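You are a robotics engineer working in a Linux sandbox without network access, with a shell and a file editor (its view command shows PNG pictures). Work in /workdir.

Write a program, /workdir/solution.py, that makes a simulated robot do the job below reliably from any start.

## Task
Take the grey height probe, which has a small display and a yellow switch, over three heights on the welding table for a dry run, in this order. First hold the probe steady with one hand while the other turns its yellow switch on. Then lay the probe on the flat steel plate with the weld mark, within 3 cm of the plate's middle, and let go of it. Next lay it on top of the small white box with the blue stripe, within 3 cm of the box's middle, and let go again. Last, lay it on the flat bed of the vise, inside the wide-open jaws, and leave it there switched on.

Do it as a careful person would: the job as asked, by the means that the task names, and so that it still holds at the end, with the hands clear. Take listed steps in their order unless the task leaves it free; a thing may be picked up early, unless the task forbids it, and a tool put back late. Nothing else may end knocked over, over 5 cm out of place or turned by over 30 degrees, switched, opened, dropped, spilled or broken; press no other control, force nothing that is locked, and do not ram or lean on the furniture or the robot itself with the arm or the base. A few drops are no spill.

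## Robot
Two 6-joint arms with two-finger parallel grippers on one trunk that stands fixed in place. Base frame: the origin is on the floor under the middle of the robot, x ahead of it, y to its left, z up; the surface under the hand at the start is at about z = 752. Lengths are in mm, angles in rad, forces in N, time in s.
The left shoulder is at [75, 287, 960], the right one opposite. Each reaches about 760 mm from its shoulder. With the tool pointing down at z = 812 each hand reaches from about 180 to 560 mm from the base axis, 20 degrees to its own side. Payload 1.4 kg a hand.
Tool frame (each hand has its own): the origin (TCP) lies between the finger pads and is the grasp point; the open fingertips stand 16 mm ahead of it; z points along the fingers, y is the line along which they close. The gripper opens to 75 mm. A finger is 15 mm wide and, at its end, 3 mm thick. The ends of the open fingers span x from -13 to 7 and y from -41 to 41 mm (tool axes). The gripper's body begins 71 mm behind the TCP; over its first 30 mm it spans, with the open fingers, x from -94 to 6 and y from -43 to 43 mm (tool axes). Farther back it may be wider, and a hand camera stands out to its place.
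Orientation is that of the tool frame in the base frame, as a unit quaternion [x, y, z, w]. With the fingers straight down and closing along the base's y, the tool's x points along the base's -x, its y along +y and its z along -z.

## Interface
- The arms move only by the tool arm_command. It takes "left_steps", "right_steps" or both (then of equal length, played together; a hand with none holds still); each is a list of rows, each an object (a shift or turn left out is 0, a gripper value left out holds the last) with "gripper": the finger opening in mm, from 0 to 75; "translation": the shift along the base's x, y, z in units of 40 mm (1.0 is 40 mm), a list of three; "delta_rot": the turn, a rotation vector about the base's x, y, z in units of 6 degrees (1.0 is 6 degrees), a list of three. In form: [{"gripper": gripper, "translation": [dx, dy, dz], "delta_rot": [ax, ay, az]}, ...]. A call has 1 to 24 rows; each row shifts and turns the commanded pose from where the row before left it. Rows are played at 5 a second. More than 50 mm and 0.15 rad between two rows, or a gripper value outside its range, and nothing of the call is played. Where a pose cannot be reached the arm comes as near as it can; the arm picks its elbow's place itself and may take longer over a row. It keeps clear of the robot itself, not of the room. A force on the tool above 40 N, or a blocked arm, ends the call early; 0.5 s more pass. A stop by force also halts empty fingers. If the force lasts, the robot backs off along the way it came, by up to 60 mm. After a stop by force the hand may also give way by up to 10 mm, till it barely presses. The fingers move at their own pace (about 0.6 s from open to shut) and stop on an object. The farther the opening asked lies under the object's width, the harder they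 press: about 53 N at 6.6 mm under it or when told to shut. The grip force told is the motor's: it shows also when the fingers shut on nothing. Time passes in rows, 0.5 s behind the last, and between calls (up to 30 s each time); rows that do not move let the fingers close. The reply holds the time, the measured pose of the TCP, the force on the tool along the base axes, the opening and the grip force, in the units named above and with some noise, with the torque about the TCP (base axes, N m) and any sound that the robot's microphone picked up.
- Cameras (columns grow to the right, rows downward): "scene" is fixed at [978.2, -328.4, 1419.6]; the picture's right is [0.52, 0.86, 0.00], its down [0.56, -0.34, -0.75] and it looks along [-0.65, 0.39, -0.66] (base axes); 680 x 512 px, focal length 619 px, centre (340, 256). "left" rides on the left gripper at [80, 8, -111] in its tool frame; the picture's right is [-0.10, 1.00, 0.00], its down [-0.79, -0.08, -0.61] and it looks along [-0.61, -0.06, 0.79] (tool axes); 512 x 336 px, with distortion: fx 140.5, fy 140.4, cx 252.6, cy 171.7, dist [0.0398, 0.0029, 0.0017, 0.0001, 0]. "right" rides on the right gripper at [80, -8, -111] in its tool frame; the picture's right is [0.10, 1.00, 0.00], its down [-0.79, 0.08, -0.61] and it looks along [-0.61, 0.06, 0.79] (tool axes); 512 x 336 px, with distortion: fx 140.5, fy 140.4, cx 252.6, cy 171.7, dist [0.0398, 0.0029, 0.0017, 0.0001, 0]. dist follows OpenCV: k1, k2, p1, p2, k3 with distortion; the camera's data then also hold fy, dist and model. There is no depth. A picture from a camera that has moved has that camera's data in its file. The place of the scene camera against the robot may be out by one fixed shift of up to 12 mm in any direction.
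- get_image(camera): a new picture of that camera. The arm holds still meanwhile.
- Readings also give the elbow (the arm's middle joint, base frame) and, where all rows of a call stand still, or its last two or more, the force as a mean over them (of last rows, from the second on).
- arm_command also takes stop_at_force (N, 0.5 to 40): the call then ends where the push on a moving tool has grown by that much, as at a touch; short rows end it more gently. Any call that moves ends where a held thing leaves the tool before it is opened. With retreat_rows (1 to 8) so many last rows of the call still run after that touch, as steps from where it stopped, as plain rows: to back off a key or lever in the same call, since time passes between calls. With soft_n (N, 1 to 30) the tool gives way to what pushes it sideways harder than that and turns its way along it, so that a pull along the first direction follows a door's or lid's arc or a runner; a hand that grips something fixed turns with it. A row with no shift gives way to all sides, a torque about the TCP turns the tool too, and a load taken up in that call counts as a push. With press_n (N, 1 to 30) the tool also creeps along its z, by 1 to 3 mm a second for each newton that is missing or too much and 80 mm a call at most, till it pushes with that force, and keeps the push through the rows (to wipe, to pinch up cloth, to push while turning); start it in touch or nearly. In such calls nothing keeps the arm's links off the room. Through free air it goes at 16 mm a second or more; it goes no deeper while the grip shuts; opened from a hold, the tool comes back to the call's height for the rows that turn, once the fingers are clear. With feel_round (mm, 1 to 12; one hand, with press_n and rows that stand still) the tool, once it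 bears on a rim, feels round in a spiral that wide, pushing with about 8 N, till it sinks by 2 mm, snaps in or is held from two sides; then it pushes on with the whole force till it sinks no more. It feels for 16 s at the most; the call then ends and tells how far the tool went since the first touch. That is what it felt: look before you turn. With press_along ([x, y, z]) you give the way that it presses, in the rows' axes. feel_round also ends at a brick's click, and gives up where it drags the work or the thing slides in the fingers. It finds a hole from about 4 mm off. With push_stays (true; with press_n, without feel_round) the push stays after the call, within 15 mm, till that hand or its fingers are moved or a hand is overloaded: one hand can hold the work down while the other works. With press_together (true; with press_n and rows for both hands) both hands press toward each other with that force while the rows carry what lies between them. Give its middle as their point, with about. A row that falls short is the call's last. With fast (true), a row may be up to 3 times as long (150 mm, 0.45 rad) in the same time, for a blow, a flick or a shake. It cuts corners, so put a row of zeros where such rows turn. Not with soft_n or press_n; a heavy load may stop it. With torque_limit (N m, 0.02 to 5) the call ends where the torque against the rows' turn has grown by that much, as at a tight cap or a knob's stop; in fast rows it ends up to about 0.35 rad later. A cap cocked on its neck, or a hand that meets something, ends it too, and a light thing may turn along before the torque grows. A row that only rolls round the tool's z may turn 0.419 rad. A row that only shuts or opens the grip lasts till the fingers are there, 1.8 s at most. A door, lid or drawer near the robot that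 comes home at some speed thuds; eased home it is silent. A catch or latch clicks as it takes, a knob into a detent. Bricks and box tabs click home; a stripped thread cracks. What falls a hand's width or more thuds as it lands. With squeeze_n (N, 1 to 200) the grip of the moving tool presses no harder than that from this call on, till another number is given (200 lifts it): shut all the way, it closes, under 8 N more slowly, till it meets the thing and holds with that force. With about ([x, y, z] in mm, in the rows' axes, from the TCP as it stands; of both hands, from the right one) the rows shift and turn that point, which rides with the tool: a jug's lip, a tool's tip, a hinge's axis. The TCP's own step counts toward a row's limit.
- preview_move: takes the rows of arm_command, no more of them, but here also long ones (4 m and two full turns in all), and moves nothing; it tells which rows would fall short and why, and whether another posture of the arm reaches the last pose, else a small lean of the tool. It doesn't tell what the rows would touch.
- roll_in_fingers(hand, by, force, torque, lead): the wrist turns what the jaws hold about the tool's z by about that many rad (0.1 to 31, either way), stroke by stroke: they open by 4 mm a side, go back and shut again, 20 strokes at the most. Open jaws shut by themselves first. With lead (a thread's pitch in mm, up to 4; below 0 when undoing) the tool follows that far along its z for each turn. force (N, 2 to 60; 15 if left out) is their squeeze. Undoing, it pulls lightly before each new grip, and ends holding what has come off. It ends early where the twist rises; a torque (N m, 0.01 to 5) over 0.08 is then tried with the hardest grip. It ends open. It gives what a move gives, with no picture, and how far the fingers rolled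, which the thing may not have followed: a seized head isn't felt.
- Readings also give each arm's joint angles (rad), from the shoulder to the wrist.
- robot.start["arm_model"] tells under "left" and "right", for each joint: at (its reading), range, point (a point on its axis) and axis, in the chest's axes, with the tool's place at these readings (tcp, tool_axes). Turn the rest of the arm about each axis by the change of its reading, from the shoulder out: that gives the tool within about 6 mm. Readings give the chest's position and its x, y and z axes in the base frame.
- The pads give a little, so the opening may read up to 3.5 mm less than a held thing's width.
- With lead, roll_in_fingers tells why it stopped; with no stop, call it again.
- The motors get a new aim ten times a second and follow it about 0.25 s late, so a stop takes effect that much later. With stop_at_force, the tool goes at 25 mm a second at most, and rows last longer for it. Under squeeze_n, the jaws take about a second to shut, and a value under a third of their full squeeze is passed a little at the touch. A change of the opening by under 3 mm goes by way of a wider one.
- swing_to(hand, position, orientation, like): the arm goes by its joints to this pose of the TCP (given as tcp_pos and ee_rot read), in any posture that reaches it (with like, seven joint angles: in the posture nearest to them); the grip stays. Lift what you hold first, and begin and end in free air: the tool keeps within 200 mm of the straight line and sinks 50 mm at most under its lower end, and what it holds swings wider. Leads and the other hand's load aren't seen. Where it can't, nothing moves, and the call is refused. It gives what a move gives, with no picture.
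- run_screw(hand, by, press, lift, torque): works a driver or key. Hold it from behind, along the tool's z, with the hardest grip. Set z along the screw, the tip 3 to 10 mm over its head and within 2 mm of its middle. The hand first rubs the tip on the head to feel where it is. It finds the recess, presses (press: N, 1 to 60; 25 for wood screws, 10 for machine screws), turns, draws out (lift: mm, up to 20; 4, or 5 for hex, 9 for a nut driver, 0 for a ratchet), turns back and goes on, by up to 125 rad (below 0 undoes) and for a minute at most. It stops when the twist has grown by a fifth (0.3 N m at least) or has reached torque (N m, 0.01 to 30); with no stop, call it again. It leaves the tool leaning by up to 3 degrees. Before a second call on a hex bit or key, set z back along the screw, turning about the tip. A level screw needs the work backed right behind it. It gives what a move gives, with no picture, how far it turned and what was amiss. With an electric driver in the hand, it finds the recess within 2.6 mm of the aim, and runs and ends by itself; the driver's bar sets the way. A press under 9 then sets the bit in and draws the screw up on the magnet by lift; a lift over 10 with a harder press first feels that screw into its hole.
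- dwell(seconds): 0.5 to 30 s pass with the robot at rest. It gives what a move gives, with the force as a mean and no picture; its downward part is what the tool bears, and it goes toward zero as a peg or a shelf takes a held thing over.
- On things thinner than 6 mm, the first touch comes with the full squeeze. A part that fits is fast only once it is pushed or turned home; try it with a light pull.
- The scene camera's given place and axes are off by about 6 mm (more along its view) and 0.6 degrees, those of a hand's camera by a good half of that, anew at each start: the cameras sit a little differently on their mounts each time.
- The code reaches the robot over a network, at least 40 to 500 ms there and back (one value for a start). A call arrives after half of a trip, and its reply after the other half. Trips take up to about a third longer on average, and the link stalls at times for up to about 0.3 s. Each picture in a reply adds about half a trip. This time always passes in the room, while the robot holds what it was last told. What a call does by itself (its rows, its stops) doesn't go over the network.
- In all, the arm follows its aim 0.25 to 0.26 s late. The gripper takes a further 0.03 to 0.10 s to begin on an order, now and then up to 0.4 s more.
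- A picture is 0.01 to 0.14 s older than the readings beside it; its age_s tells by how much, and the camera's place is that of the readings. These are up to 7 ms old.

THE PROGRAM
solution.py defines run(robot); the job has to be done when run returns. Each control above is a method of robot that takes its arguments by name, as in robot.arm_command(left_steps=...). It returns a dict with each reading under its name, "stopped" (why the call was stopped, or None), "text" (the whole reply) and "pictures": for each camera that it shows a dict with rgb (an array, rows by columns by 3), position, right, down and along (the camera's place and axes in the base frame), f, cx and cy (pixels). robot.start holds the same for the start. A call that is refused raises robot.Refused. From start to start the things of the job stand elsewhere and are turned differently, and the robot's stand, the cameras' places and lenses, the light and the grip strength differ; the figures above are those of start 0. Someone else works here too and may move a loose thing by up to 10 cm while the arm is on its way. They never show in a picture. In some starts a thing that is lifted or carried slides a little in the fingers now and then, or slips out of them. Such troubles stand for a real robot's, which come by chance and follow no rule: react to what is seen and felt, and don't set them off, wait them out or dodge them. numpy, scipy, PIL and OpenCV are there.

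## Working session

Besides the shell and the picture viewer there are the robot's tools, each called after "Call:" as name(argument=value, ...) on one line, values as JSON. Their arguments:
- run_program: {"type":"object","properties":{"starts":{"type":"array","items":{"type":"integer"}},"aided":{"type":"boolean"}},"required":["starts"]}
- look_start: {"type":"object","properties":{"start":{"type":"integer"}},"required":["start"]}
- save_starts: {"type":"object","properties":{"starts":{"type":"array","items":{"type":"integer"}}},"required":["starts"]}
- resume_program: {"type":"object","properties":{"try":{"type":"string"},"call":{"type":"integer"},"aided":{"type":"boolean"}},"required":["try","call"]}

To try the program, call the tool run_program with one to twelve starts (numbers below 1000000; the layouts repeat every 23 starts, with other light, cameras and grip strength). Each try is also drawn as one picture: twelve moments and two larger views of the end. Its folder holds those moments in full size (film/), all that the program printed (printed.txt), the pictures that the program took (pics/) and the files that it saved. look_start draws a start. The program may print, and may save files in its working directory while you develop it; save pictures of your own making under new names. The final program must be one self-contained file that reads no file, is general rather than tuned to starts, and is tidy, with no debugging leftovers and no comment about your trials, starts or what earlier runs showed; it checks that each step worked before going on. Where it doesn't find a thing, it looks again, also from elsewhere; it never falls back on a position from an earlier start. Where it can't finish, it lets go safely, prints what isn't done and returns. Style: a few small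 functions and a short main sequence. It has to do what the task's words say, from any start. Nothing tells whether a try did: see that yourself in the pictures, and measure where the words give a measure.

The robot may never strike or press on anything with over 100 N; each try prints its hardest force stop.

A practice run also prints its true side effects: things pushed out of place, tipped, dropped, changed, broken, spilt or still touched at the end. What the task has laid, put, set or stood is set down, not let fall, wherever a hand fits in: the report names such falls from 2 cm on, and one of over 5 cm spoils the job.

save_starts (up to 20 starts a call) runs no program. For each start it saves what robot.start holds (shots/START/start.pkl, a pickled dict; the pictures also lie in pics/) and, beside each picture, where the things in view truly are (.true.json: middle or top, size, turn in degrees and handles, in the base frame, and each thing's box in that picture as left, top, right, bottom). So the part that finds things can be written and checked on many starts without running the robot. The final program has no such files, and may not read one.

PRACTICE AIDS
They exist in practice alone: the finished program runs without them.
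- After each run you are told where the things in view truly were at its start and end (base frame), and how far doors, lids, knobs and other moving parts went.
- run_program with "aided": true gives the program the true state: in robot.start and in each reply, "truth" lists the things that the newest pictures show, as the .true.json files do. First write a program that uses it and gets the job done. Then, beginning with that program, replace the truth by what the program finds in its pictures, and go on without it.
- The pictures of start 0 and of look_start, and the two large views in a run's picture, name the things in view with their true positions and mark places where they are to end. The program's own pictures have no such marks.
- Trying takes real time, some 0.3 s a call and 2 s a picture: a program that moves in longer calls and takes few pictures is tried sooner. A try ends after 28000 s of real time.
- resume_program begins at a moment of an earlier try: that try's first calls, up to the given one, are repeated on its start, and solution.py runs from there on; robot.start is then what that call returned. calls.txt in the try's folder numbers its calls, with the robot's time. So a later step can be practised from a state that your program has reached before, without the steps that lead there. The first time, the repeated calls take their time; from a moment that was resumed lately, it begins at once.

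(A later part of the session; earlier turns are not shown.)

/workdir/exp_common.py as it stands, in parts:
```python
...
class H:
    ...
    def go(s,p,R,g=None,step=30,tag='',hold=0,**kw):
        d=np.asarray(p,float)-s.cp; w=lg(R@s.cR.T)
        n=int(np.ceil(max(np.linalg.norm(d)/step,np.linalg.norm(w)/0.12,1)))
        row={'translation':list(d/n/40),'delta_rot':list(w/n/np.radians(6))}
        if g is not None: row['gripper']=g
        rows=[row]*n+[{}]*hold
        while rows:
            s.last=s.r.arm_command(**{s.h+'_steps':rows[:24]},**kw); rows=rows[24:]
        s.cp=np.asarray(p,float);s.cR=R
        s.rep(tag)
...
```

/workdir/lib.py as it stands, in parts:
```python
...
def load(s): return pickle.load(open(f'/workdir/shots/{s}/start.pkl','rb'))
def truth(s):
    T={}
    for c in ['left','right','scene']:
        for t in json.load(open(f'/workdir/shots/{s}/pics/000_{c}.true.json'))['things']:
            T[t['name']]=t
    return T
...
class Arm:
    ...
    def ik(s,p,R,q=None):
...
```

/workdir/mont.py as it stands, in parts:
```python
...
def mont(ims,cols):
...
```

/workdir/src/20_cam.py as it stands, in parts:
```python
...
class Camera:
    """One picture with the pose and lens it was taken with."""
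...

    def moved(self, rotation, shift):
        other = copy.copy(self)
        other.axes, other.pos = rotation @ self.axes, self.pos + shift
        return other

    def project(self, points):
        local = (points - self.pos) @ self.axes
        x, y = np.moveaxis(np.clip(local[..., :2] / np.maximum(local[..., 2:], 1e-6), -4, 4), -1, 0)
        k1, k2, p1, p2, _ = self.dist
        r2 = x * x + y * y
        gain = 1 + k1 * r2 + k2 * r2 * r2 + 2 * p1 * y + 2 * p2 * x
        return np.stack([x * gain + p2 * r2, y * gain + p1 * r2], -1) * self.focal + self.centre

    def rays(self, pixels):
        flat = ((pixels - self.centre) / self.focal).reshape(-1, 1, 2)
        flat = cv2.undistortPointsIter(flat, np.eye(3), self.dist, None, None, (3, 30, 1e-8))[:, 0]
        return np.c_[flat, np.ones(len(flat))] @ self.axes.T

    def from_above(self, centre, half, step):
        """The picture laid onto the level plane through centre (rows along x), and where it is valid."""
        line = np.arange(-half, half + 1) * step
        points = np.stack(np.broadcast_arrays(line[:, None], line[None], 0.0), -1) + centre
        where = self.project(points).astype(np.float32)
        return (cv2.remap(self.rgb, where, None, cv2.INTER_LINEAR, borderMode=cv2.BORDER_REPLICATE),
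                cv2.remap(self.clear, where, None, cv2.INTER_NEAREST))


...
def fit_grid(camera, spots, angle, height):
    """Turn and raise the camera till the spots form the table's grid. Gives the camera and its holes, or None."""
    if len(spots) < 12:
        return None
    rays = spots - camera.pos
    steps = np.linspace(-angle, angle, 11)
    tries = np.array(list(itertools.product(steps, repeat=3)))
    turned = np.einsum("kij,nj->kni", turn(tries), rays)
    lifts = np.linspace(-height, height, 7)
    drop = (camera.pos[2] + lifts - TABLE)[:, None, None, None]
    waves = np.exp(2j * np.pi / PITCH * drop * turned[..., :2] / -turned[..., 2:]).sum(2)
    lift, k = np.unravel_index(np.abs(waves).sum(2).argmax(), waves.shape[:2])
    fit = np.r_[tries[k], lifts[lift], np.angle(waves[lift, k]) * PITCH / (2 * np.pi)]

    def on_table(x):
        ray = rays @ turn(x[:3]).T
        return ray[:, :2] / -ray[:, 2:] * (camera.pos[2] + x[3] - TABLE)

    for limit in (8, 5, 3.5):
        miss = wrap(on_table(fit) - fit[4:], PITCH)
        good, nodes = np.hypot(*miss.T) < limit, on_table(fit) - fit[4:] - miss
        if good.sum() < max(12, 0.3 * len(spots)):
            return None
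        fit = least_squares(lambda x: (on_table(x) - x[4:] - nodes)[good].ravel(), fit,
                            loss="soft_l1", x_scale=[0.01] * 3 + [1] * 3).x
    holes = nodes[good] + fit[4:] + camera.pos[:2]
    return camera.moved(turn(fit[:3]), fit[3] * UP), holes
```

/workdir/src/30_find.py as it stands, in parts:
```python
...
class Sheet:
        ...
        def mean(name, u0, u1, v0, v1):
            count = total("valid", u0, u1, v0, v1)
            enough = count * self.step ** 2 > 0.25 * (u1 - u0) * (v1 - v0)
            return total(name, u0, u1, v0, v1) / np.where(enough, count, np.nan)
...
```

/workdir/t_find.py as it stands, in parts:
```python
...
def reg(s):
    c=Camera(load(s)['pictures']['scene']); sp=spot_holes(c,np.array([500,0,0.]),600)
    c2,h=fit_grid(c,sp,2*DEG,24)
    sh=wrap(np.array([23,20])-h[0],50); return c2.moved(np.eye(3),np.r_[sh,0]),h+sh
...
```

```bash
cd /workdir; cat arr.py handgeo.py grid.py reg.py mont.py t_find.py summ.py; cat runs/003_start4/printed.txt | head -80; ls runs/003_start4 runs/003_start4/*
```

```text
from lib import *
from scipy.spatial import cKDTree
def boxpts(x0,x1,y0,y1,z0,z1,st=10):
    g=[np.linspace(a,b,max(2,int(np.ceil((b-a)/st))+1)) for a,b in ((x0,x1),(y0,y1),(z0,z1))]
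    return np.stack(np.meshgrid(*g),-1).reshape(-1,3)
def cyl(a,b,r):
    a=np.array(a,float);b=np.array(b,float);d=b-a;u=np.cross(d,[.3,.5,.8]);u/=np.linalg.norm(u);v=np.cross(d,u);v/=np.linalg.norm(v)
    t=np.linspace(0,2*np.pi,16,endpoint=False)
    return np.vstack([a+d*s+r*(np.outer(np.cos(t),u)+np.outer(np.sin(t),v)) for s in np.linspace(0,1,int(np.linalg.norm(d)/12)+2)])
def handpts(w):
    P=[boxpts(-94,6,-43,43,-80,-68),cyl([-44,0,-80],[-44,0,-195],29),boxpts(75,97,-18,18,-128,-105),boxpts(-15,80,-8,8,-118,-106),boxpts(-94,-70,-14,14,-105,-80)]
    for sg in (1,-1):
        for z in np.linspace(-60,16,9):
            f=np.clip((16-z)/66,0,1)
            P.append(boxpts(-10-80*f,6,w/2,w/2+3+22*f,z,z)*[1,sg,1])
    return np.vstack(P)
def armpts(a,q,w):
    p,R,P,A=a.fk(q)
    c=p+R@[-44,0,-166.3]; d=A[4]*np.sign(A[4]@(P[4]-c))
    return np.vstack([handpts(w)@R.T+p,cyl(c+d*30,c+d*88,32),cyl(P[3]-A[3]*36,P[3]+A[3]*36,32),cyl(P[3],P[2],30)])
def iks(a,p,R):
    q0=np.array([0,0.6,1.3,1.0,1.57,0.]); b=a.pt[0]
    phi=np.arctan2(p[1]-b[1],p[0]-b[0]); q0[0]=phi*np.sign(a.ax[0][2])
    q,e=a.ik(p,R,q0)
    m=min((q-a.rng[:,0])[[0,1,3,4,5]].min(),(a.rng[:,1]-q).min())
    return (q if e<1 and m>0.17 and q[2]>0.5 else None)
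if __name__=='__main__':
    d=load(0); A={'L':Arm(d,'left'),'R':Arm(d,'right')}; rad=np.radians
    for S in [(400,0),(400,100),(380,170),(450,150),(450,220),(330,230)]:
        res=[]
        for psi in range(-180,180,15):
            u=np.array([np.cos(rad(psi)),np.sin(rad(psi)),0]); sw=np.array([*S,800.]); hp=np.array([*S,772.])+100*u
            for H,T in ['LR','RL']:
                hs=[]
                for yo,t in [(0,-25),(180,40)]:
                    q=iks(A[H],hp,tool(rad(psi+yo),rad(t)))
                    if q is not None: hs.append((yo,t,cKDTree(armpts(A[H],q,60))))
                if not hs: continue
                for to in [90,-90,0,180]:
                    for tt in [-25,-12,0,30,42]:
                        qs=[iks(A[T],sw,tool(rad(psi+to-k),rad(tt))) for k in (0,65,30)]
                        if any(q is None for q in qs): continue
                        pts=np.vstack([armpts(A[T],q,25 if to%180 else 35) for q in qs])
                        for yo,t,tree in hs:
                            res.append((round(tree.query(pts,distance_upper_bound=80)[0].min()),psi,'hold',H,yo,t,'turn',to,tt))
        res.sort(reverse=True); print(S)
        seen={}
        for r in res:
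            if r[0]>12: seen.setdefault(r[3:8],[]).append((r[1],r[8],r[0]))
        for k,v in seen.items(): print('  ',k,v[:9])
from grid import *; from mont import *
import itertools
def snap(c,span,dz,reg,pivot=None):
    uv=holes(c,*reg); d,ph,n,rms=fit(c,uv,span,dz,pivot)
    ref=c.p if pivot is None else pivot
    e=d.p+d.R@c.R.T@(ref-c.p)-ref
    e2=(e[:2]+np.array([20.5,20])-ph+25)%50-25
    d.p[:2]+=e2-e[:2]
    return d,n
def truehand(d,h):
    c=Cam(d['pictures'][h]); p=np.array(d[h+'_tcp_pos']); R=Rot.from_quat(d[h+'_ee_rot']).as_matrix()
    t,n=snap(c,9,[-12,-6,0,6,12],(c.p[0]-150,c.p[0]+450,c.p[1]-400,c.p[1]+400),p)
    dR=t.R@c.R.T
    return t.p+dR@(p-c.p),dR@R,n
def box(x0,x1,y0,y1,z0,z1): return np.array(list(itertools.product([x0,x1],[y0,y1],[z0,z1])),float)
if __name__=='__main__':
    ims=[]
    for s,h in [(10,'right'),(4,'right'),(12,'right'),(2,'right'),(7,'right'),(5,'right')]:
        d=load(s); c,_=snap(Cam(d['pictures']['scene']),2.4,[-24,-16,-8,0,8,16,24],(200,900,-550,550))
        p,R,n=truehand(d,h); print(s,n,p-d[h+'_tcp_pos'])
        # view rectified onto tool planes
        v=R.T@(c.p-p)
        im=(255*(c.rgb[:,:,::-1]/255.)**0.6).astype(np.uint8); K=3
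        im=cv2.resize(cv2.copyMakeBorder(im,200,200,200,200,0),None,fx=K,fy=K,interpolation=cv2.INTER_CUBIC)
        def P(q): return ((c.proj(q@R.T+p)+200.5)*K).astype(int)
        for b,col in [(box(-94,6,-43,43,-80,-71),(0,0,255)),(box(-13,7,37.5,41,0,16),(0,255,0)),(box(-13,7,-41,-37.5,0,16),(0,255,0)),(box(-94,6,37.5,65,-58,-50),(255,0,0)),(box(-94,6,-65,-37.5,-58,-50),(255,0,0)),(box(72,102,-23,7,-132,-102),(0,255,255))]:
            u=P(b)
            for i in range(8):
                for k in (1,2,4):
                    if not i&k: cv2.line(im,tuple(u[i]),tuple(u[i|k]),col,1)
        u=P(np.array([[-20,0,-80.]]))[0]
        ims.append(im[max(0,u[1]-330):u[1]+330,max(0,u[0]-330):u[0]+330])
    cv2.imwrite('tmp/a.png',mont(ims,3))
from lib import *
import copy
TZ=752.
def holes(c,x0,x1,y0,y1,res=1.25):
    g=cv2.cvtColor(c.top(TZ,x0,x1,y0,y1,res),cv2.COLOR_RGB2GRAY)
    med=cv2.medianBlur(g,13).astype(np.float32)
    dev=np.abs(g-med)/(med+25)
    e=cv2.GaussianBlur(dev,(0,0),2.6/res)
    r=np.hypot(*np.mgrid[-12:13,-12:13])*res
    ring=((r>9)&(r<15)).astype(np.float32)
    around=cv2.filter2D(dev,-1,ring/ring.sum())
    i,j=np.nonzero((e==cv2.dilate(e,np.ones((17,17))))&(e>0.025)&(e>4*around))
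    uv=c.proj(np.c_[x0+i*res,y0+j*res,np.full(len(i),TZ)])
    h,w=c.rgb.shape[:2]
    return uv[(uv>3).all(1)&(uv<[w-4,h-4]).all(1)]
def moved(c,x):
    d=copy.copy(c); d.R=rv(x[:3])@c.R; d.p=c.p+x[3:6]; return d
def fit(c,uv,span,dz,pivot=None):
    rays=c.ray(uv)
    a=np.radians(np.arange(-span,span+.1,1.5 if span>3 else .4))
    W=np.stack(np.meshgrid(a,a,a),-1).reshape(-1,3)
    Rs=Rot.from_rotvec(W).as_matrix()
    r=np.einsum('kij,nj->kni',Rs,rays)
    best=(0,)
    for h in dz:
        hh=np.full(len(W),c.p[2]+h-TZ)
        if pivot is not None: hh=(Rs@(c.p-pivot))[:,2]+pivot[2]+h-TZ
        xy=r[...,:2]/-r[...,2:]*hh[:,None,None]
        ph=np.exp(2j*np.pi*xy/50).sum(1)
        s=np.abs(ph).sum(1); k=s.argmax()
        if s[k]>best[0]: best=(s[k],W[k],hh[k]+TZ-c.p[2],np.angle(ph[k])*50/2/np.pi)
    _,w,h,ph=best
    x=np.r_[w,0,0,h]; phase=c.p[:2]+ph
    for tol in [8,5,3.5]:
        d=moved(c,x); P=d.onz(uv,TZ)[:,:2]
        G=np.round((P-phase)/50)*50+phase
        ok=np.linalg.norm(P-G,axis=1)<tol
        if ok.sum()<6: return None
        s=least_squares(lambda x:(moved(c,x).onz(uv[ok],TZ)[:,:2]-G[ok]).ravel(),x,loss='soft_l1',x_scale=[.01]*3+[1]*3)
        x=s.x
    d=moved(c,x)
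    return d,phase,ok.sum(),np.sqrt((s.fun**2).mean())
from handgeo import *
import os
def scene(s):
    f=f'/workdir/tmp/reg{s}.pkl'
    if not os.path.exists(f):
        c,_=snap(Cam(load(s)['pictures']['scene']),2.4,[-24,-16,-8,0,8,16,24],(200,900,-550,550)); pickle.dump(c,open(f,'wb'))
    return pickle.load(open(f,'rb'))
def patch(c,ctr,yaw,z,a,b,res):
    U,V=np.meshgrid(np.arange(-a,a+.01,res),np.arange(b,-b-.01,-res)); cs,sn=np.cos(yaw),np.sin(yaw)
    uv=c.proj(np.stack([ctr[0]+cs*U-sn*V,ctr[1]+sn*U+cs*V,np.full_like(U,z)],-1)).astype(np.float32)
    return cv2.remap(c.rgb,uv[...,0],uv[...,1],cv2.INTER_CUBIC)[:,:,::-1].copy()
import sys,cv2,numpy as np
def mont(ims,cols):
    h=max(i.shape[0] for i in ims); w=max(i.shape[1] for i in ims)
    rows=(len(ims)+cols-1)//cols
    M=np.zeros((rows*h,cols*w,3),np.uint8)
    for k,i in enumerate(ims):
        if i.ndim==2: i=np.dstack([i]*3)
        M[k//cols*h:k//cols*h+i.shape[0],k%cols*w:k%cols*w+i.shape[1]]=i
    return M
import sys,time,pickle,json,numpy as np
from lib import load,truth
np.set_printoptions(precision=1,suppress=True,linewidth=200)
exec(''.join(open(f'/workdir/src/{n}.py').read() for n in ['10_head','20_cam','30_find']))
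def reg(s):
    c=Camera(load(s)['pictures']['scene']); sp=spot_holes(c,np.array([500,0,0.]),600)
    c2,h=fit_grid(c,sp,2*DEG,24)
    sh=wrap(np.array([23,20])-h[0],50); return c2.moved(np.eye(3),np.r_[sh,0]),h+sh
NM={'probe':('laser height probe',782),'plate':('weld test plate',764),'box':('nozzle box',802),'vise':('vise bed',802)}
def tr(s,k):
    t=truth(s).get(NM[k][0]) or truth(s%23)[NM[k][0]]
    p=np.array(t.get('centre',t.get('top'))); y=t['yaw']*DEG
    if k=='vise': p=p+[0,-13.5,0]; y=y+np.pi
    return p,y
if __name__=='__main__':
    for k in KINDS: KINDS[k]=KINDS[k][:2]+(-1,)
    for s in range(int(sys.argv[1]),int(sys.argv[2])):
        c,h=reg(s); o=f'{s} {len(h)}'
        for k in sys.argv[3:]:
            t=time.time(); m=match(c,k,np.array([480,-30,NM[k][1]],float),460); p,y=tr(s,k)
            e=(m.pos-p)[:2]; ey=wrap(m.yaw-y,np.pi if k=='plate' else 2*np.pi)/DEG
            o+=f' | {k} {m.score:.2f} {e[0]:.1f} {e[1]:.1f} {ey:.1f} {time.time()-t:.1f}s'+(' BAD' if np.hypot(*e)>6 else '')
        print(o,flush=True)
import sys,re,numpy as np
np.set_printoptions(precision=2,suppress=True)
D={}
for l in sys.stdin:
    p=l.split('|')
    for q in p[1:]:
        w=q.split(); 
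        if 'BAD' in q: print(p[0],q.strip())
        else: D.setdefault(w[0],[]).append([float(x) for x in w[1:5]]+[int(p[0].split()[0])])
for k,v in D.items():
    v=np.array(v); o=v[:,0].argsort()[:4]; print(k,len(v),'low',v[o][:,[4,0]].tolist(),'mean',v.mean(0)[:4],'sd',v.std(0)[:4],'max',np.abs(v).max(0)[:4])
a left t 1.6 cmd [400. 200. 950.] err [-2.9 -1.7  0.9] [ 0.3 -0.3 -0.2] F [-7.3, 1.0, -2.7] op 74.7 0.1 None []
time: 1.6
left_tcp_pos: [397.1, 198.3, 950.9]
left_ee_rot: [0.002, 1.0, 0.003, 0.003]
left_force: [-7.3, 1.0, -2.7]
left_wrist_torque: [0.06, 0.02, -0.04]
left_opening: 74.7
left_finger_force: 0.1
left_joint angles: [0.264, 0.476, 0.0, 1.346, 1.314, 1.576, 0.26]
left_elbow: [197.4, 262.6, 1194.9]
right_tcp_pos: [254.5, -101.7, 1026.0]
right_ee_rot: [0.0, 1.0, 0.002, 0.005]
right_force: [-0.2, 0.8, 0.0]
right_wrist_torque: [0.0, -0.01, -0.04]
right_opening: 75.1
right_finger_force: 0.2
right_joint angles: [0.695, 0.152, 0.0, 1.477, 1.503, 1.574, 0.695]
right_elbow: [105.2, -260.1, 1220.0]
left joints allow a turn about the tool's z of: [2.443, -1.745]
chest position: [0.1, 0.1, 960.1]
chest axes: [[1.0, 0.0, 0.0], [0.0, 1.0, 0.0], [0.0, 0.0, 1.0]]
taken dict_keys(['stopped', 'text', 'taken', 'truth', 'pictures'])
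still left t 2.6 cmd [400. 200. 950.] err [-2.8 -1.5  0.9] [ 0.3 -0.3 -0.2] F [-5.0, 1.2, -1.7] op 74.7 0.0 None []
still left t 3.4 cmd [400. 200. 950.] err [-2.7 -1.5  0.9] [ 0.3 -0.3 -0.2] F [-5.0, 0.9, -1.5] op 74.7 0.0 None []
still left t 4.2 cmd [400. 200. 950.] err [-2.7 -1.5  1. ] [ 0.3 -0.3 -0.2] F [-4.1, 1.2, -0.8] op 74.7 0.0 None []
dwell left t 6.8 cmd [400. 200. 950.] err [-2.6 -1.5  1. ] [ 0.3 -0.3 -0.2] F [-5.8, 0.3, -1.9] op 74.7 0.1 None []
0 0 left t 8.0 cmd [400. 200. 880.] err [ 3.1 -1.6  6.1] [ 0.2 -0.9 -0.1] F [0.8, 0.1, 2.8] op 74.7 0.1 None []
0 0 left t 9.2 cmd [400. 200. 830.] err [ 3.4 -1.5  3.8] [ 0.2 -0.8 -0.2] F [4.0, -0.6, 0.7] op 74.7 0.2 None []
0 0 left t 10.4 cmd [400. 200. 880.] err [-3.9  0.6 -4.9] [ 0.5  0.5 -0.1] F [0.0, -0.4, -1.6] op 74.7 0.0 None []
0 0 left t 11.5 cmd [450. 200. 880.] err [-2.5 -0.9  1.6] [ 0.3 -0.6  0. ] F [-8.6, 1.7, -1.3] op 74.7 0.0 None []
0 0 left t 12.7 cmd [400. 200. 880.] err [ 1.2  3.  -3.2] [ 0.3  0.3 -0.2] F [8.1, -2.4, 0.4] op 74.7 0.1 None []
0 0 left t 13.9 cmd [400. 150. 880.] err [-0.5  2.   3.2] [ 0.1 -0.5 -0.2] F [-6.0, 2.9, -1.2] op 74.7 0.2 None []
0 0 left t 15.0 cmd [400. 200. 880.] err [ 0.3 -0.3 -3.2] [0.6 0.8 0. ] F [3.0, -1.0, -0.6] op 74.7 0.2 None []
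0 30 left t 16.8 cmd [400. 200. 880.] err [ 0.2 -0.6 -1.9] [-0.2  0.6 -0.2] F [4.2, -0.7, 0.0] op 74.7 0.1 None []
0 0 left t 18.6 cmd [400. 200. 880.] err [-1.7 -0.4  1.7] [ 0.1 -0.5  0. ] F [-7.3, 2.2, -0.6] op 74.7 0.2 None []
-40 0 left t 20.6 cmd [400. 200. 880.] err [ 0.3  1.1 -1.1] [0.2 0.2 0.5] F [7.4, -2.2, -0.1] op 74.7 0.1 None []
0 0 left t 22.5 cmd [400. 200. 880.] err [-0.5 -1.   0.4] [ 0.1  0.  -0.5] F [2.3, -2.3, 0.6] op 74.7 0.0 None []
0 35 left t 25.1 cmd [610. 135. 900.] err [-0.2  2.2  3.3] [-0.6 -0.4 -0.1] F [7.0, -2.9, 1.6] op 74.7 0.1 None []
0 35 left t 26.5 cmd [610. 135. 860.] err [1.8 0.6 8.6] [-0.7 -0.7 -0.1] F [-7.8, 4.3, 0.6] op 74.7 0.0 None []
0 35 left t 27.4 cmd [610. 135. 830.] err [1.1 0.8 8.7] [-0.6 -0.5 -0.1] F [2.8, 0.4, 1.4] op 74.7 0.1 None []
0 35 left t 28.8 cmd [610. 135. 900.] err [ -1.1   2.2 -12.1] [ 0.1  1.2 -0.1] F [-8.3, 2.8, -2.9] op 74.7 0.1 None []
-30 10 left t 31.4 cmd [350. 100. 880.] err [ 2.6  1.3 -2.2] [ 0.3 -0.2  0.5] F [3.8, -3.0, 0.1] op 74.7 0.1 None []
 left t 33.7 cmd [350. 100. 880.] err [ 0.8  1.6 -2.4] [0.4 0.2 0.4] F [1.5, 0.0, -1.7] op 0.0 40.4 None []
 left t 35.7 cmd [350. 100. 880.] err [ 0.7  1.5 -2.4] [0.2 0.2 0.2] F [0.6, -1.0, -1.1] op 29.9 0.1 None []
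 left t 38.1 cmd [300. 300. 950.] err [-2.2 -1.2 -5. ] [0.1 0.8 0. ] F [0.8, -1.6, -2.1] op 74.7 0.1 None []
0 0 right t 39.7 cmd [350. -50. 950.] err [-1.3  0.4  3. ] [ 0.  -0.3  0. ] F [-9.0, -7.1, -3.7] op 75.1 0.1 None []
0 0 right t 41.1 cmd [350. -50. 880.] err [2.8 1.5 6.4] [ 0.3 -0.7 -0.1] F [-0.3, 1.2, 1.7] op 75.1 0.0 None []
40 0 right t 43.1 cmd [350. -50. 880.] err [ 0.7 -1.3  2. ] [ 0.2 -0.5 -0.6] F [4.3, 2.5, 1.0] op 75.1 0.1 None []
80 0 right t 45.1 cmd [350. -50. 880.] err [-0.6 -1.1 -4.1] [-0.7  0.6 -0.7] F [4.6, 4.6, -0.3] op 75.1 0.0 None []
0 25 right t 48.5 cmd [550. -41. 920.] err [-2.7  4.9  9.3] [ 0.7 -1.1  2. ] F [-3.3, -1.6, -0.5] op 75.1 0.1 None []
0 25 right t 49.8 cmd [550. -41. 880.] err [ -8.6  -0.3 -14.4] [-1.3  2.4  2. ] F [13.7, 8.0, 0.2] op 75.1 0.1 None []
runs/003_start4/calls.txt
runs/003_start4/film.png
runs/003_start4/log.pkl
runs/003_start4/printed.txt
runs/003_start4/solution.py

runs/003_start4:
calls.txt
film
film.png
log.pkl
pics
printed.txt
solution.py

runs/003_start4/film:
00_0s.png
01_7s.png
02_13s.png
03_19s.png
04_25s.png
05_31s.png
06_32s.png
07_38s.png
08_43s.png
09_49s.png
10_50s.png
11_50s.png

runs/003_start4/pics:
000_left.json
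000_left.png
000_right.json
000_right.png
000_scene.json
000_scene.png
002_left.json
002_left.png
009_left.json
009_left.png
011_left.json
011_left.png
013_left.json
013_left.png
015_left.json
015_left.png
018_left.json
018_left.png
020_left.json
020_left.png
022_left.json
022_left.png
024_left.json
024_left.png
027_left.json
027_left.png
029_left.json
029_left.png
031_left.json
031_left.png
034_left.json
034_left.png
036_left.json
036_left.png
038_left.json
038_left.png
040_left.json
040_left.png
043_left.json
043_left.png
044_scene.json
044_scene.png
046_left.json
046_left.png
048_left.json
048_left.png
052_right.json
052_right.png
054_right.json
054_right.png
057_right.json
057_right.png
059_right.json
059_right.png
062_right.json
062_right.png
064_right.json
064_right.png
065_scene.json
065_scene.png
```

View /workdir/start0/pics/000_scene.png

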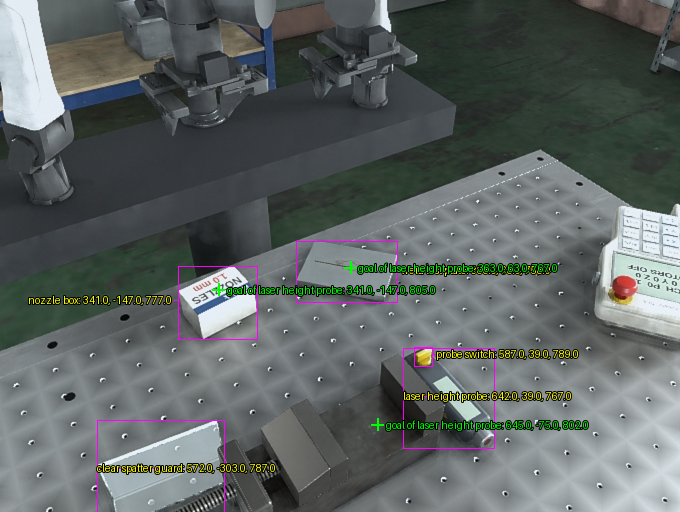

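```bash
cd /workdir; python3 -c "
from lib import *
s=load(0)
print(s.keys())
print(json.dumps(s['arm_model'],indent=0)[:3000].replace('\n',''))
print(s['text'][:3000])
T=truth(0)
for k,v in T.items(): print(k,v)
"
```

```text
dict_keys(['stopped', 'text', 'time', 'left_tcp_pos', 'left_ee_rot', 'left_force', 'left_wrist_torque', 'left_opening', 'left_finger_force', 'left_joint angles', 'left_elbow', 'right_tcp_pos', 'right_ee_rot', 'right_force', 'right_wrist_torque', 'right_opening', 'right_finger_force', 'right_joint angles', 'right_elbow', 'chest position', 'chest axes', 'pictures', 'arm_model'])
{"left": {"at": [0.69778,0.15516,0.0,1.46817,1.49767,1.57307,0.69499],"range": [[-2.58309,3.01942],[-1.53589,2.05949],[0.0,0.0],[0.03491,3.05433],[-1.53589,1.53589],[0.03491,3.10669],[-2.05949,2.05949]],"point": [[60.0,300.0,-40.9],[75.3,287.1,0.0],[75.3,287.1,0.0],[106.6,260.9,260.8],[296.5,101.7,307.8],[327.9,75.4,234.7],[298.3,100.3,198.6]],"axis": [[0.0,0.0,-1.0],[0.6425,0.7663,0.0],[0.0,0.0,0.0],[0.6425,0.7663,0.0],[0.6425,0.7663,0.0],[0.7661,-0.6424,0.0205],[-0.0172,0.0114,0.9998]],"slides": [false,false,false,false,false,false,false],"tcp": [256.5,99.0,66.8],"tool_axes": [[-0.9998,0.0026,-0.0172],[0.0028,0.9999,-0.0113],[0.0172,-0.0114,-0.9998]]},"right": {"at": [0.68591,0.13369,0.0,1.50186,1.50482,1.56382,0.68487],"range": [[-2.58309,3.01942],[-1.53589,2.05949],[0.0,0.0],[0.03491,3.05433],[-1.53589,1.53589],[0.03491,3.10669],[-2.05949,2.05949]],"point": [[60.0,-300.0,-40.9],[75.5,-287.3,0.0],[75.5,-287.3,0.0],[102.7,-265.0,261.6],[294.9,-107.7,305.6],[325.6,-82.7,231.7],[294.9,-107.5,196.3]],"axis": [[0.0,0.0,1.0],[-0.6334,0.7739,0.0],[0.0,0.0,0.0],[-0.6334,0.7739,0.0],[-0.6334,0.7739,0.0],[-0.7739,-0.6334,-0.0011],[-0.0035,0.0061,-1.0]],"slides": [false,false,false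,false,false,false,false],"tcp": [250.4,-106.7,65.5],"tool_axes": [[-1.0,-0.001,0.0035],[-0.001,1.0,0.0061],[-0.0035,0.0061,-1.0]]}}
time: 0.0
left_tcp_pos: [256.5, 99.1, 1026.9]
left_ee_rot: [0.002, 1.0, -0.005, 0.009]
left_force: [0.6, 0.0, -0.3]
left_wrist_torque: [-0.03, -0.03, 0.01]
left_opening: 74.9
left_finger_force: 0.1
left_joint angles: [0.698, 0.155, 0.0, 1.468, 1.497, 1.573, 0.695]
left_elbow: [107.6, 264.7, 1222.7]
right_tcp_pos: [250.3, -106.6, 1025.7]
right_ee_rot: [-0.001, 1.0, 0.003, -0.002]
right_force: [0.1, -0.4, 0.0]
right_wrist_torque: [0.01, -0.01, 0.02]
right_opening: 75.0
right_finger_force: 0.2
right_joint angles: [0.686, 0.134, 0.0, 1.503, 1.504, 1.564, 0.684]
right_elbow: [102.1, -264.8, 1225.2]
chest position: [-0.1, 0.1, 959.8]
chest axes: [[1.0, 0.0, 0.0], [0.0, 1.0, 0.0], [0.0, 0.0, 1.0]]
laser height probe {'name': 'laser height probe', 'centre': [642.0, 39.0, 767.0], 'size': [151.0, 40.0, 30.0], 'yaw': 0.0, 'tilt': 0, 'foot_top_z': [752.0, 782.0], 'box': [403, 348, 494, 448]}
probe switch {'name': 'probe switch', 'centre': [587.0, 39.0, 789.0], 'handles': [[587.0, 39.0, 795.0]], 'moves': 'turns', 'axis': [0.0, 0.0, -1.0], 'pivot': [587.0, 39.0, 782.0], 'now': -0.0, 'shut_open': [0.0, 60.0], 'box': [414, 347, 432, 366]}
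weld test plate {'name': 'weld test plate', 'centre': [363.0, 63.0, 758.0], 'size': [140.0, 100.0, 12.0], 'yaw': -136.0, 'tilt': 0, 'foot_top_z': [752.0, 764.0], 'box': [296, 241, 397, 302]}
nozzle box {'name': 'nozzle box', 'centre': [341.0, -147.0, 777.0], 'size': [90.0, 60.0, 50.0], 'yaw': -84.0, 'tilt': 0, 'foot_top_z': [752.0, 802.0], 'box': [178, 266, 257, 339]}
vise bed {'name': 'vise bed', 'top': [645.0, -75.0, 802.0], 'size': [70.0, 88.0], 'yaw': -90.0}
clear spatter guard {'name': 'clear spatter guard', 'centre': [572.0, -303.0, 787.0], 'size': [130.0, 38.0, 70.0], 'yaw': -96.0, 'tilt': 0, 'foot_top_z': [752.0, 822.0], 'box': [97, 420, 224, 512]}
```

```bash
cd /workdir; cat > tmp/g1.py <<'E'
import sys; sys.path.insert(0,'/workdir')
from t_find import *
from mont import mont
import scipy; print(scipy.__version__, cv2.__version__, np.__version__)
ims=[]
for s in range(23):
    T=truth(s); g=T.get('clear spatter guard')
    if not g: print(s,'no guard'); continue
    c,h=reg(s)
    im=c.rgb[:,:,::-1].copy()
    K=2
    im=cv2.resize(cv2.copyMakeBorder(im,100,100,100,100,0),None,fx=K,fy=K,interpolation=cv2.INTER_CUBIC)
    for p in c.project(np.c_[h,np.full(len(h),752.)]): cv2.circle(im,tuple(((p+100.5)*K).astype(int)),7,(0,0,255),1)
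    u=((c.project(np.array(g['centre']))+100.5)*K).astype(int)
    print(s,g['centre'],g['yaw'],T['nozzle box']['centre'] if 'nozzle box' in T else None, T['vise bed']['top'] if 'vise bed' in T else None)
    u=np.clip(u,150,np.array(im.shape[1::-1])-150)
    cr=im[u[1]-150:u[1]+150,u[0]-150:u[0]+150].copy(); cv2.putText(cr,str(s),(5,20),0,0.7,(0,255,255),2); ims.append(cr)
cv2.imwrite('tmp/a.png',mont(ims,6))
E
OMP_NUM_THREADS=1 python3 tmp/g1.py
```

```text
1.16.1 4.12.0 2.3.5
0 [572.0, -303.0, 787.0] -96.0 [341.0, -147.0, 777.0] [645.0, -75.0, 802.0]
1 no guard
2 [419.0, -219.0, 787.0] -96.0 [261.0, -184.0, 777.0] [492.0, 9.0, 802.0]
3 [530.0, -219.0, 787.0] -96.0 [372.0, -217.0, 777.0] [603.0, 9.0, 802.0]
4 [477.0, -269.0, 787.0] -96.0 [377.0, -184.0, 777.0] [550.0, -41.0, 802.0]
5 [453.0, -219.0, 787.0] -96.0 [242.0, -193.0, 777.0] [526.0, 9.0, 802.0]
6 no guard
7 [522.0, -259.0, 787.0] -96.0 [396.0, -264.0, 777.0] [595.0, -31.0, 802.0]
8 [519.0, -169.0, 787.0] -96.0 [347.0, -157.0, 777.0] [592.0, 59.0, 802.0]
9 [522.0, -175.0, 787.0] -96.0 [406.0, -104.0, 777.0] [595.0, 53.0, 802.0]
10 [585.0, -219.0, 787.0] -96.0 [458.0, -248.0, 777.0] [658.0, 9.0, 802.0]
11 no guard
12 [572.0, -228.0, 787.0] -96.0 [311.0, -174.0, 777.0] [645.0, 0.0, 802.0]
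13 no guard
14 [522.0, -230.0, 787.0] -96.0 [321.0, -178.0, 777.0] [595.0, -2.0, 802.0]
15 no guard
16 [483.0, -269.0, 787.0] -96.0 [375.0, -214.0, 777.0] [556.0, -41.0, 802.0]
17 no guard
18 [544.0, -169.0, 787.0] -96.0 [397.0, -232.0, 777.0] [617.0, 59.0, 802.0]
19 [572.0, -184.0, 787.0] -96.0 [369.0, -248.0, 777.0] [645.0, 44.0, 802.0]
20 [572.0, -267.0, 787.0] -96.0 [460.0, -222.0, 777.0] [645.0, -39.0, 802.0]
21 no guard
22 no guard
```

View /workdir/tmp/a.png

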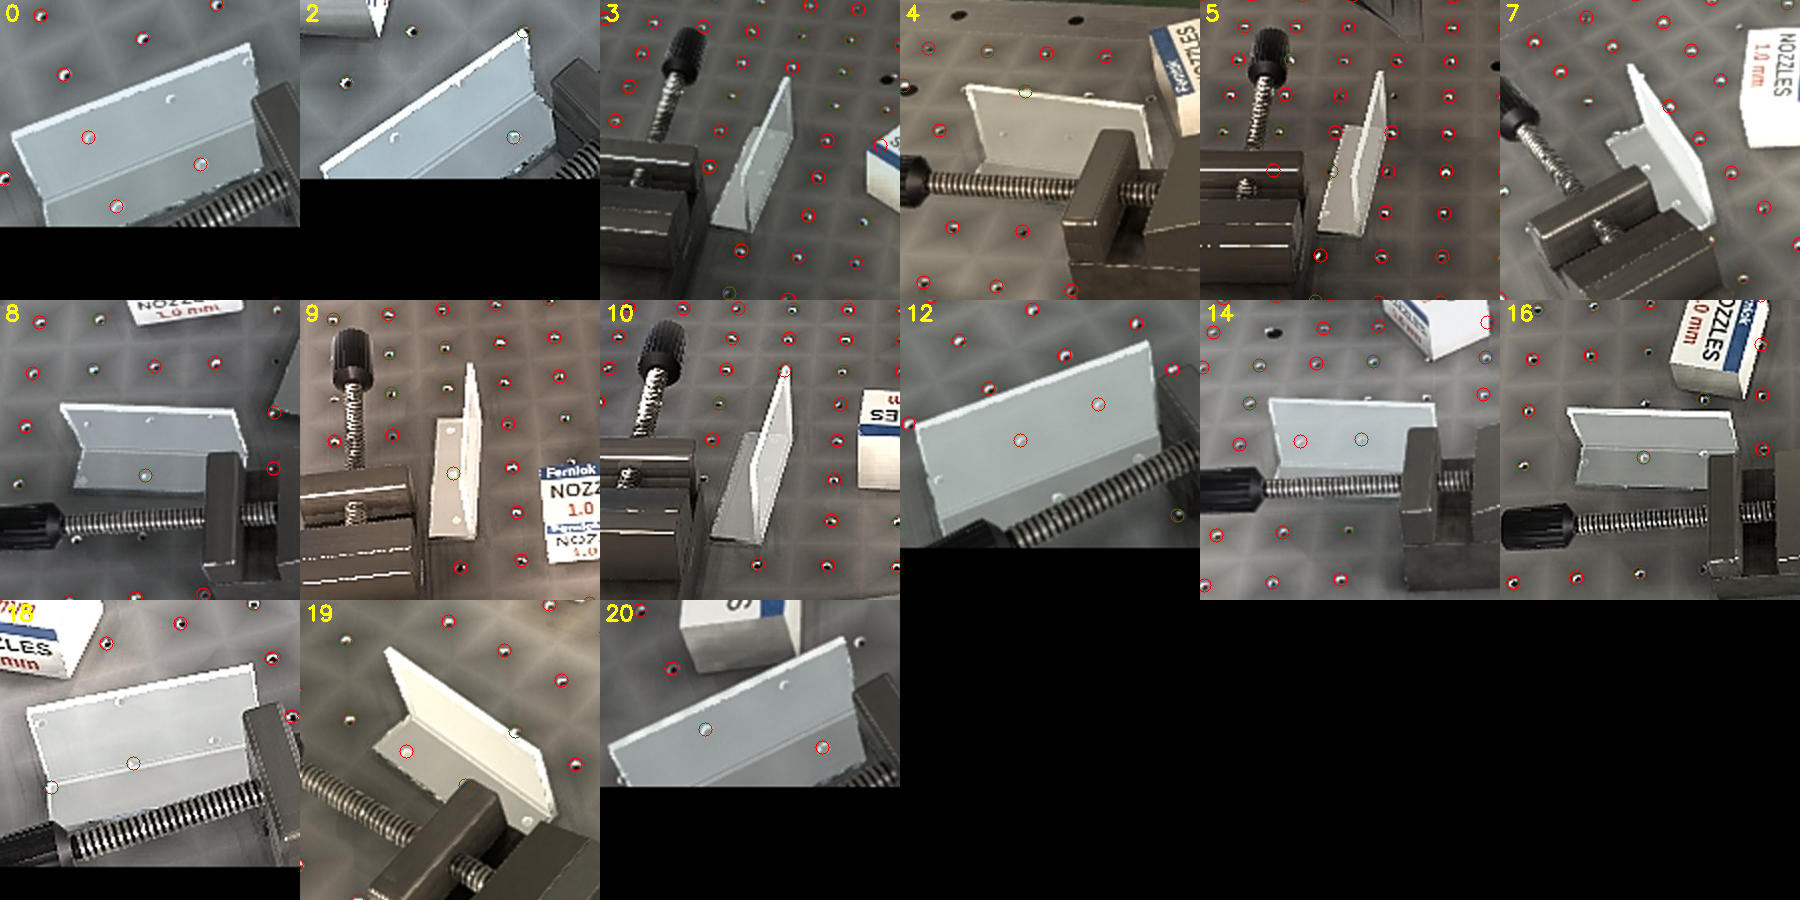

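```bash
cd /workdir; cat > src/10_head.py <<'E'
"""Switch the height probe on, then lay it on the plate, on the box and in the vise.

Lengths are in mm and angles in rad. Every picture is registered on the table's
hole grid, which also tells where each hand truly is. A hand's stance is
(x, y, z, yaw, tilt): its fingers close along a level line and lean toward yaw.
"""
import copy
import itertools
from collections import namedtuple

import cv2
import numpy as np
from scipy.optimize import least_squares
from scipy.spatial.transform import Rotation

DEG = np.pi / 180
UP = np.array([0.0, 0.0, 1.0])
TABLE, PITCH = 752.0, 50.0
PLATE_TOP, BOX_TOP, BED_TOP, JAW_TOP = TABLE + 12, TABLE + 50, TABLE + 50, TABLE + 90
PROBE_HEIGHT, PROBE_WIDTH = 30.0, 40.0
KNOB_AT, BLADE_HEIGHT, KNOB_TRAVEL = -55.5, 18.0, 60 * DEG

Thing = namedtuple("Thing", "pos yaw score")


class Trouble(Exception):
    """A step could not be done."""


# ---------------------------------------------------------------- geometry

def turn(vector):
    return Rotation.from_rotvec(vector.reshape(-1, 3)).as_matrix().reshape(vector.shape + (3,))


def heading(yaw):
    return np.stack([np.cos(yaw), np.sin(yaw), np.zeros_like(yaw)], -1)


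def wrap(value, period=2 * np.pi):
    return (value + period / 2) % period - period / 2


def pose(position, rotation):
    frame = np.zeros(rotation.shape[:-2] + (4, 4))
    frame[..., :3, :3], frame[..., :3, 3], frame[..., 3, 3] = rotation, position, 1
    return frame


def tool_pose(stance):
    ahead, side, tilt = heading(stance[..., 3]), heading(stance[..., 3] + np.pi / 2), stance[..., 4:]
    along = np.sin(tilt) * ahead - np.cos(tilt) * UP
    return pose(stance[..., :3], np.stack([np.cross(side, along), side, along], -1))


def carried(frame, points):
    """Points given in a frame, in the base frame."""
    return points @ np.swapaxes(frame[..., :3, :3], -1, -2) + frame[..., None, :3, 3]


def gap(new, old):
    """The shift and the rotation vector that lead from one pose to another."""
    spin = new[..., :3, :3] @ np.swapaxes(old[..., :3, :3], -1, -2)
    vector = Rotation.from_matrix(spin.reshape(-1, 3, 3), assume_valid=True).as_rotvec().reshape(spin.shape[:-1])
    return np.concatenate([new[..., :3, 3] - old[..., :3, 3], vector], -1)


E
python3 - <<'E'
from scipy.spatial.transform import Rotation
import inspect,numpy as np,time
print(Rotation.from_matrix.__doc__[:1200])
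M=Rotation.random(20000).as_matrix()
t=time.time(); Rotation.from_matrix(M).as_rotvec(); print(time.time()-t)
v=np.random.randn(20000,3); t=time.time(); Rotation.from_rotvec(v).as_matrix(); print(time.time()-t)
E
```

```text
Rotation.from_matrix(cls, matrix)

Initialize from rotation matrix.

Rotations in 3 dimensions can be represented with 3 x 3 orthogonal
matrices [1]_. If the input is not orthogonal, an approximation is
created by orthogonalizing the input matrix using the method described
in [2]_, and then converting the orthogonal rotation matrices to
quaternions using the algorithm described in [3]_. Matrices must be
right-handed.

Parameters
----------
matrix : array_like, shape (N, 3, 3) or (3, 3)
    A single matrix or a stack of matrices, where ``matrix[i]`` is
    the i-th matrix.

Returns
-------
rotation : `Rotation` instance
    Object containing the rotations represented by the rotation
    matrices.

References
----------
.. [1] https://en.wikipedia.org/wiki/Rotation_matrix#In_three_dimensions
.. [2] https://en.wikipedia.org/wiki/Orthogonal_Procrustes_problem
.. [3] F. Landis Markley, "Unit Quaternion from Rotation Matrix",
       Journal of guidance, control, and dynamics vol. 31.2, pp.
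       440-442, 2008.

Examples
--------
>>> from scipy.spatial.transform import Rotation as R
>>> import numpy as np

Initialize a single rotation:

>>> r = R.from_matrix([
... [0, -1, 0],
... [1, 0, 
0.01573920249938965
0.0012178421020507812
```

```bash
cd /workdir; sed -i 's/, assume_valid=True//' src/10_head.py
cat > src/40_arm.py <<'E'
# ---------------------------------------------------------------- arms

def between(start, end, step=25.0, angle=0.1):
    """Stances along the straight way from one to another."""
    count = int(max(np.linalg.norm((end - start)[:3]) / step, np.linalg.norm((end - start)[3:]) / angle)) + 1
    return np.linspace(start, end, count + 1)[1:]


def raised(stance, height):
    return stance + [0, 0, height, 0, 0]


class Arm:
    """One arm: its kinematics, the errors of its readings, and its moves."""

    def __init__(self, robot, side):
        start, model = robot.start, robot.start["arm_model"][side]
        self.robot, self.side, self.used = robot, side, np.any(model["axis"], 1)
        self.home, self.limits, self.points, axes = (np.array(model[key])[self.used] for key in ("at", "range", "point", "axis"))
        self.axes = axes / np.linalg.norm(axes, axis=1, keepdims=True)
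        self.chest = pose(start["chest position"], np.transpose(start["chest axes"]))
        self.tool = pose(model["tcp"], Rotation.from_matrix(np.transpose(model["tool_axes"])).as_matrix())
        self.base = carried(self.chest, self.points)[0]
        self.error = np.zeros(9)  # six joint offsets and a shift of the arm's base
        self.doubt = np.diag([0.015] * 3 + [0.03, 0.03, 0.07] + [4, 4, 2]) ** 2
        self.lag = np.zeros(6)  # how far the joints' aims lead their readings
        self.read(start)
        self.aim = self.chain(self.joints)[0]
        self.mount = np.linalg.inv(self.aim) @ Camera(start["pictures"][side]).frame
        self.stance = np.r_[self.true_pose()[:3, 3], 0, 0]

    def read(self, reply):
        self.joints = np.array(reply[self.side + "_joint angles"])[self.used]
        self.opening = reply[self.side + "_opening"]

    def chain(self, joints):
        """The tool's pose at these joint angles, and its Jacobian."""
        frame, points, axes = self.chest, [], []
        for k, (point, axis) in enumerate(zip(self.points, self.axes)):
            spin = turn((joints[..., k, None] - self.home[k]) * axis)
            frame = frame @ pose(point - spin @ point, spin)
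            points.append(frame[..., :3, :3] @ point + frame[..., :3, 3])
            axes.append(frame[..., :3, :3] @ axis)
        frame, points, axes = frame @ self.tool, np.stack(points, -1), np.stack(axes, -1)
        return frame, np.concatenate([np.cross(axes, frame[..., :3, 3:] - points, axis=-2), axes], -2)

    def true_pose(self):
        frame = self.chain(self.joints + self.error[:6])[0]
        return pose(frame[:3, 3] + self.error[6:], frame[:3, :3])

    def learn(self, seen):
        """Kalman update of the errors from a seen pose of the tool; False if that pose is not credible."""
        slope = np.c_[self.chain(self.joints + self.error[:6])[1], np.eye(6, 3)]
        doubt = self.doubt + np.diag([0.002] * 3 + [0.005] * 3 + [1.0] * 3) ** 2
        weight = np.linalg.inv(slope @ doubt @ slope.T + np.diag([1.0] * 3 + [0.004] * 3) ** 2)
        miss = gap(seen, self.true_pose())
        if miss @ weight @ miss > 60:
            return False
        gain = doubt @ slope.T @ weight
        self.error, self.doubt = self.error + gain @ miss, doubt - gain @ slope @ doubt
        return True

    def bearing(self, stances):
        return np.arctan2(stances[..., 1] - self.base[1], stances[..., 0] - self.base[0])

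    def solve(self, stances):
        """The joint readings at which the hand truly takes these stances, and how far they keep from the limits."""
        wanted, scale = tool_pose(stances - np.r_[self.error[6:], 0, 0]), np.repeat([1, 200], 3)
        joints = np.zeros(stances.shape[:-1] + (6,)) + [0, 0.6, 1.4, 0.8, np.pi / 2, 0]
        joints[..., 0] = self.bearing(stances) * self.axes[0, 2]
        joints[..., 5] = wrap(stances[..., 3] - self.bearing(stances)) * self.axes[5, 2]
        for _ in range(14):
            frame, slope = self.chain(joints)
            miss, across = gap(wanted, frame) * scale, np.swapaxes(slope, -1, -2) * scale
            step = np.linalg.solve(across @ np.swapaxes(across, -1, -2) + 100 * np.eye(6), across @ miss[..., None])[..., 0]
            joints = np.clip(joints + step / np.maximum(1, 2 * np.abs(step).max(-1, keepdims=True)), *self.limits.T)
        room = np.minimum(joints - self.limits[:, 0] - [0, 0, 0.3, 0, 0, 0], self.limits[:, 1] - joints).min(-1)
        return joints - self.error[:6], np.where(np.linalg.norm(miss, axis=-1) < 1, room, -1)

    def play(self, rows, **options):
        """Send rows; False if the robot stopped short of their end."""
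        for first in range(0, len(rows), 24):
            reply = self.robot.arm_command(**{self.side + "_steps": rows[first:first + 24]}, **options)
            self.read(reply)
            if reply["stopped"] or "out of reach" in reply["text"]:
                self.aim, self.lag = self.chain(self.joints)[0], np.zeros(6)
                self.stance = np.r_[self.true_pose()[:3, 3], self.stance[3:]]
                return False
        return True

    def follow(self, stances):
        rows = []
        for aim in self.chain(self.solve(stances)[0] + self.lag)[0]:
            step, self.aim = gap(aim, self.aim), aim
            count = int(max(np.linalg.norm(step[:3]) / 45, np.linalg.norm(step[3:]) / 0.14)) + 1
            rows += [{"translation": list(step[:3] / 40 / count), "delta_rot": list(step[3:] / (6 * DEG) / count)}] * count
        self.stance = stances[-1]
        return self.play(rows)

    def miss(self):
        return gap(tool_pose(self.stance), self.true_pose())

    def make_up(self):
        """Lead each joint by what it has fallen short."""
        self.lag = np.clip(self.lag + self.solve(self.stance)[0] - self.joints, -0.04, 0.04)

    def glide(self, stance, step=15.0, within=2.0):
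        """Go straight to a stance in short moves that make up for the joints' friction; False if held back."""
        for k, goal in enumerate([*between(self.stance, stance, step), stance, stance, stance]):
            if k and np.allclose(self.stance, stance) and np.linalg.norm(self.miss() * np.repeat([1, 100], 3)) < within:
                break
            self.make_up()
            if not self.follow(goal[None]):
                return False
        return np.linalg.norm(self.miss()[:3]) < 6

    def grip(self, opening):
        return self.play([{"gripper": opening}] * 3)


E
python3 - <<'E'
import re
s=open('/workdir/src/20_cam.py').read()
s=s.replace('''    def moved(self, rotation, shift):
        other = copy.copy(self)
        other.axes, other.pos = rotation @ self.axes, self.pos + shift
        return other
''','''    @property
    def frame(self):
        return pose(self.pos, self.axes)

    def placed(self, position, axes):
        other = copy.copy(self)
        other.pos, other.axes = position, axes
        return other
''')
s=s.replace("return camera.moved(turn(fit[:3]), fit[3] * UP), holes","return camera.placed(camera.pos + fit[3] * UP, turn(fit[:3]) @ camera.axes), holes")
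a=s.index("    def rays("); b=s.index("    def from_above")
s=s[:a]+s[b:]
open('/workdir/src/20_cam.py','w').write(s)
s=open('/workdir/t_find.py').read()
s=s.replace("c2.moved(np.eye(3),np.r_[sh,0])","c2.placed(c2.pos+np.r_[sh,0],c2.axes)")
open('/workdir/t_find.py','w').write(s)
E
cat > tmp/t_arm.py <<'E'
import sys,time; sys.path.insert(0,'/workdir')
import lib
exec(''.join(open(f'/workdir/src/{n}.py').read() for n in ['10_head','20_cam','30_find','40_arm']))
np.set_printoptions(precision=3,suppress=True,linewidth=200)
class R: pass
r=R(); r.start=lib.load(4)
rng=np.random.default_rng(0)
for side in ['left','right']:
    a=Arm(r,side); b=lib.Arm(r.start,side)
    print(a.aim[:3,3],r.start[side+'_tcp_pos'],a.mount)
    N=3000
    S=np.c_[rng.uniform(200,760,N),rng.uniform(-450,450,N),rng.uniform(770,950,N),rng.uniform(-np.pi,np.pi,N),rng.uniform(-.3,1,N)]
    t=time.time(); q,m=a.solve(S); print(time.time()-t,(m>0.1).mean())
    bad=0;n=0
    for i in np.nonzero(m<0)[0][:400]:
        T=tool_pose(S[i]); 
        for k in range(2):
            q0=np.array([a.bearing(S[i])*a.axes[0,2],0.6,1.4,rng.uniform(-1,1),rng.uniform(1,2),rng.uniform(-1.5,1.5)])
            qq,e=b.ik(T[:3,3],T[:3,:3],q0)
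            if e<1 and min((qq-b.rng[:,0]-[0,0,.3,0,0,0]).min(),(b.rng[:,1]-qq).min())>0.1: bad+=1; print(S[i],qq,q[i]); break
    print('missed',bad)
E
OMP_NUM_THREADS=1 python3 tmp/t_arm.py
```

```text
[ 292.686  165.564 1025.875] [292.6, 165.0, 1025.9] [[  -0.099   -0.788   -0.608   80.752]
 [   0.995   -0.078   -0.061    7.423]
 [   0.001   -0.611    0.792 -109.701]
 [   0.       0.       0.       1.   ]]
0.155686616897583 0.23766666666666666
missed 0
[ 254.62  -101.343 1026.007] [254.4, -101.6, 1026.0] [[   0.097   -0.788   -0.608   80.687]
 [   0.995    0.077    0.059   -8.363]
 [   0.      -0.611    0.791 -111.684]
 [   0.       0.       0.       1.   ]]
0.18020939826965332 0.24133333333333334
missed 0
```

```bash
cd /workdir; cat > tmp/t_m.py <<'E'
import sys,time; sys.path.insert(0,'/workdir')
import lib
exec(''.join(open(f'/workdir/src/{n}.py').read() for n in ['10_head','20_cam','30_find','40_arm']))
np.set_printoptions(precision=2,suppress=True,linewidth=200)
class R: pass
for side in ['left','right']:
    M=[];M2=[];M3=[];D=[]
    for s in range(40):
        r=R(); r.start=lib.load(s); a=Arm(r,side); M.append(a.mount[:3,3])
        T=pose(r.start[side+'_tcp_pos'],Rotation.from_quat(r.start[side+'_ee_rot']).as_matrix())
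        C=Camera(r.start['pictures'][side]).frame
        M2.append((np.linalg.inv(T)@C)[:3,3]); M3.append((np.linalg.inv(a.chain(a.home)[0])@C)[:3,3])
        D.append(gap(T,a.aim)*np.repeat([1,1000],3))
    for m in (M,M2,M3,D): print(side,np.mean(m,0),np.std(m,0))
print({k:v for k,v in r.start['pictures']['left'].items() if k!='rgb'})
E
OMP_NUM_THREADS=1 python3 tmp/t_m.py
```

```text
left [  80.37    7.84 -109.47] [0.81 0.3  0.93]
left [  80.39    7.88 -109.45] [0.84 0.27 0.91]
left [  80.4     7.82 -109.46] [0.81 0.25 0.92]
left [ 0.01 -0.05  0.01 -0.19  0.06  0.12] [0.23 0.24 0.23 1.03 0.99 0.86]
right [  80.46   -7.93 -111.59] [0.31 0.3  0.26]
right [  80.43   -7.88 -111.54] [0.25 0.27 0.3 ]
right [  80.42   -7.92 -111.55] [0.27 0.28 0.26]
right [-0.06 -0.03  0.03  0.1   0.24  0.16] [0.24 0.25 0.26 1.17 1.19 0.96]
{'position': array([ 219.3,  154.8, 1136. ]), 'right': array([ 0.1 ,  0.99, -0.  ]), 'down': array([ 0.79, -0.08,  0.61]), 'along': array([ 0.61, -0.06, -0.79]), 'f': 140.5, 'cx': 252.6, 'cy': 171.7, 'fy': 140.4, 'dist': array([0.04, 0.  , 0.  , 0.  , 0.  ]), 'model': 'radial', 'age_s': 0.025}
```

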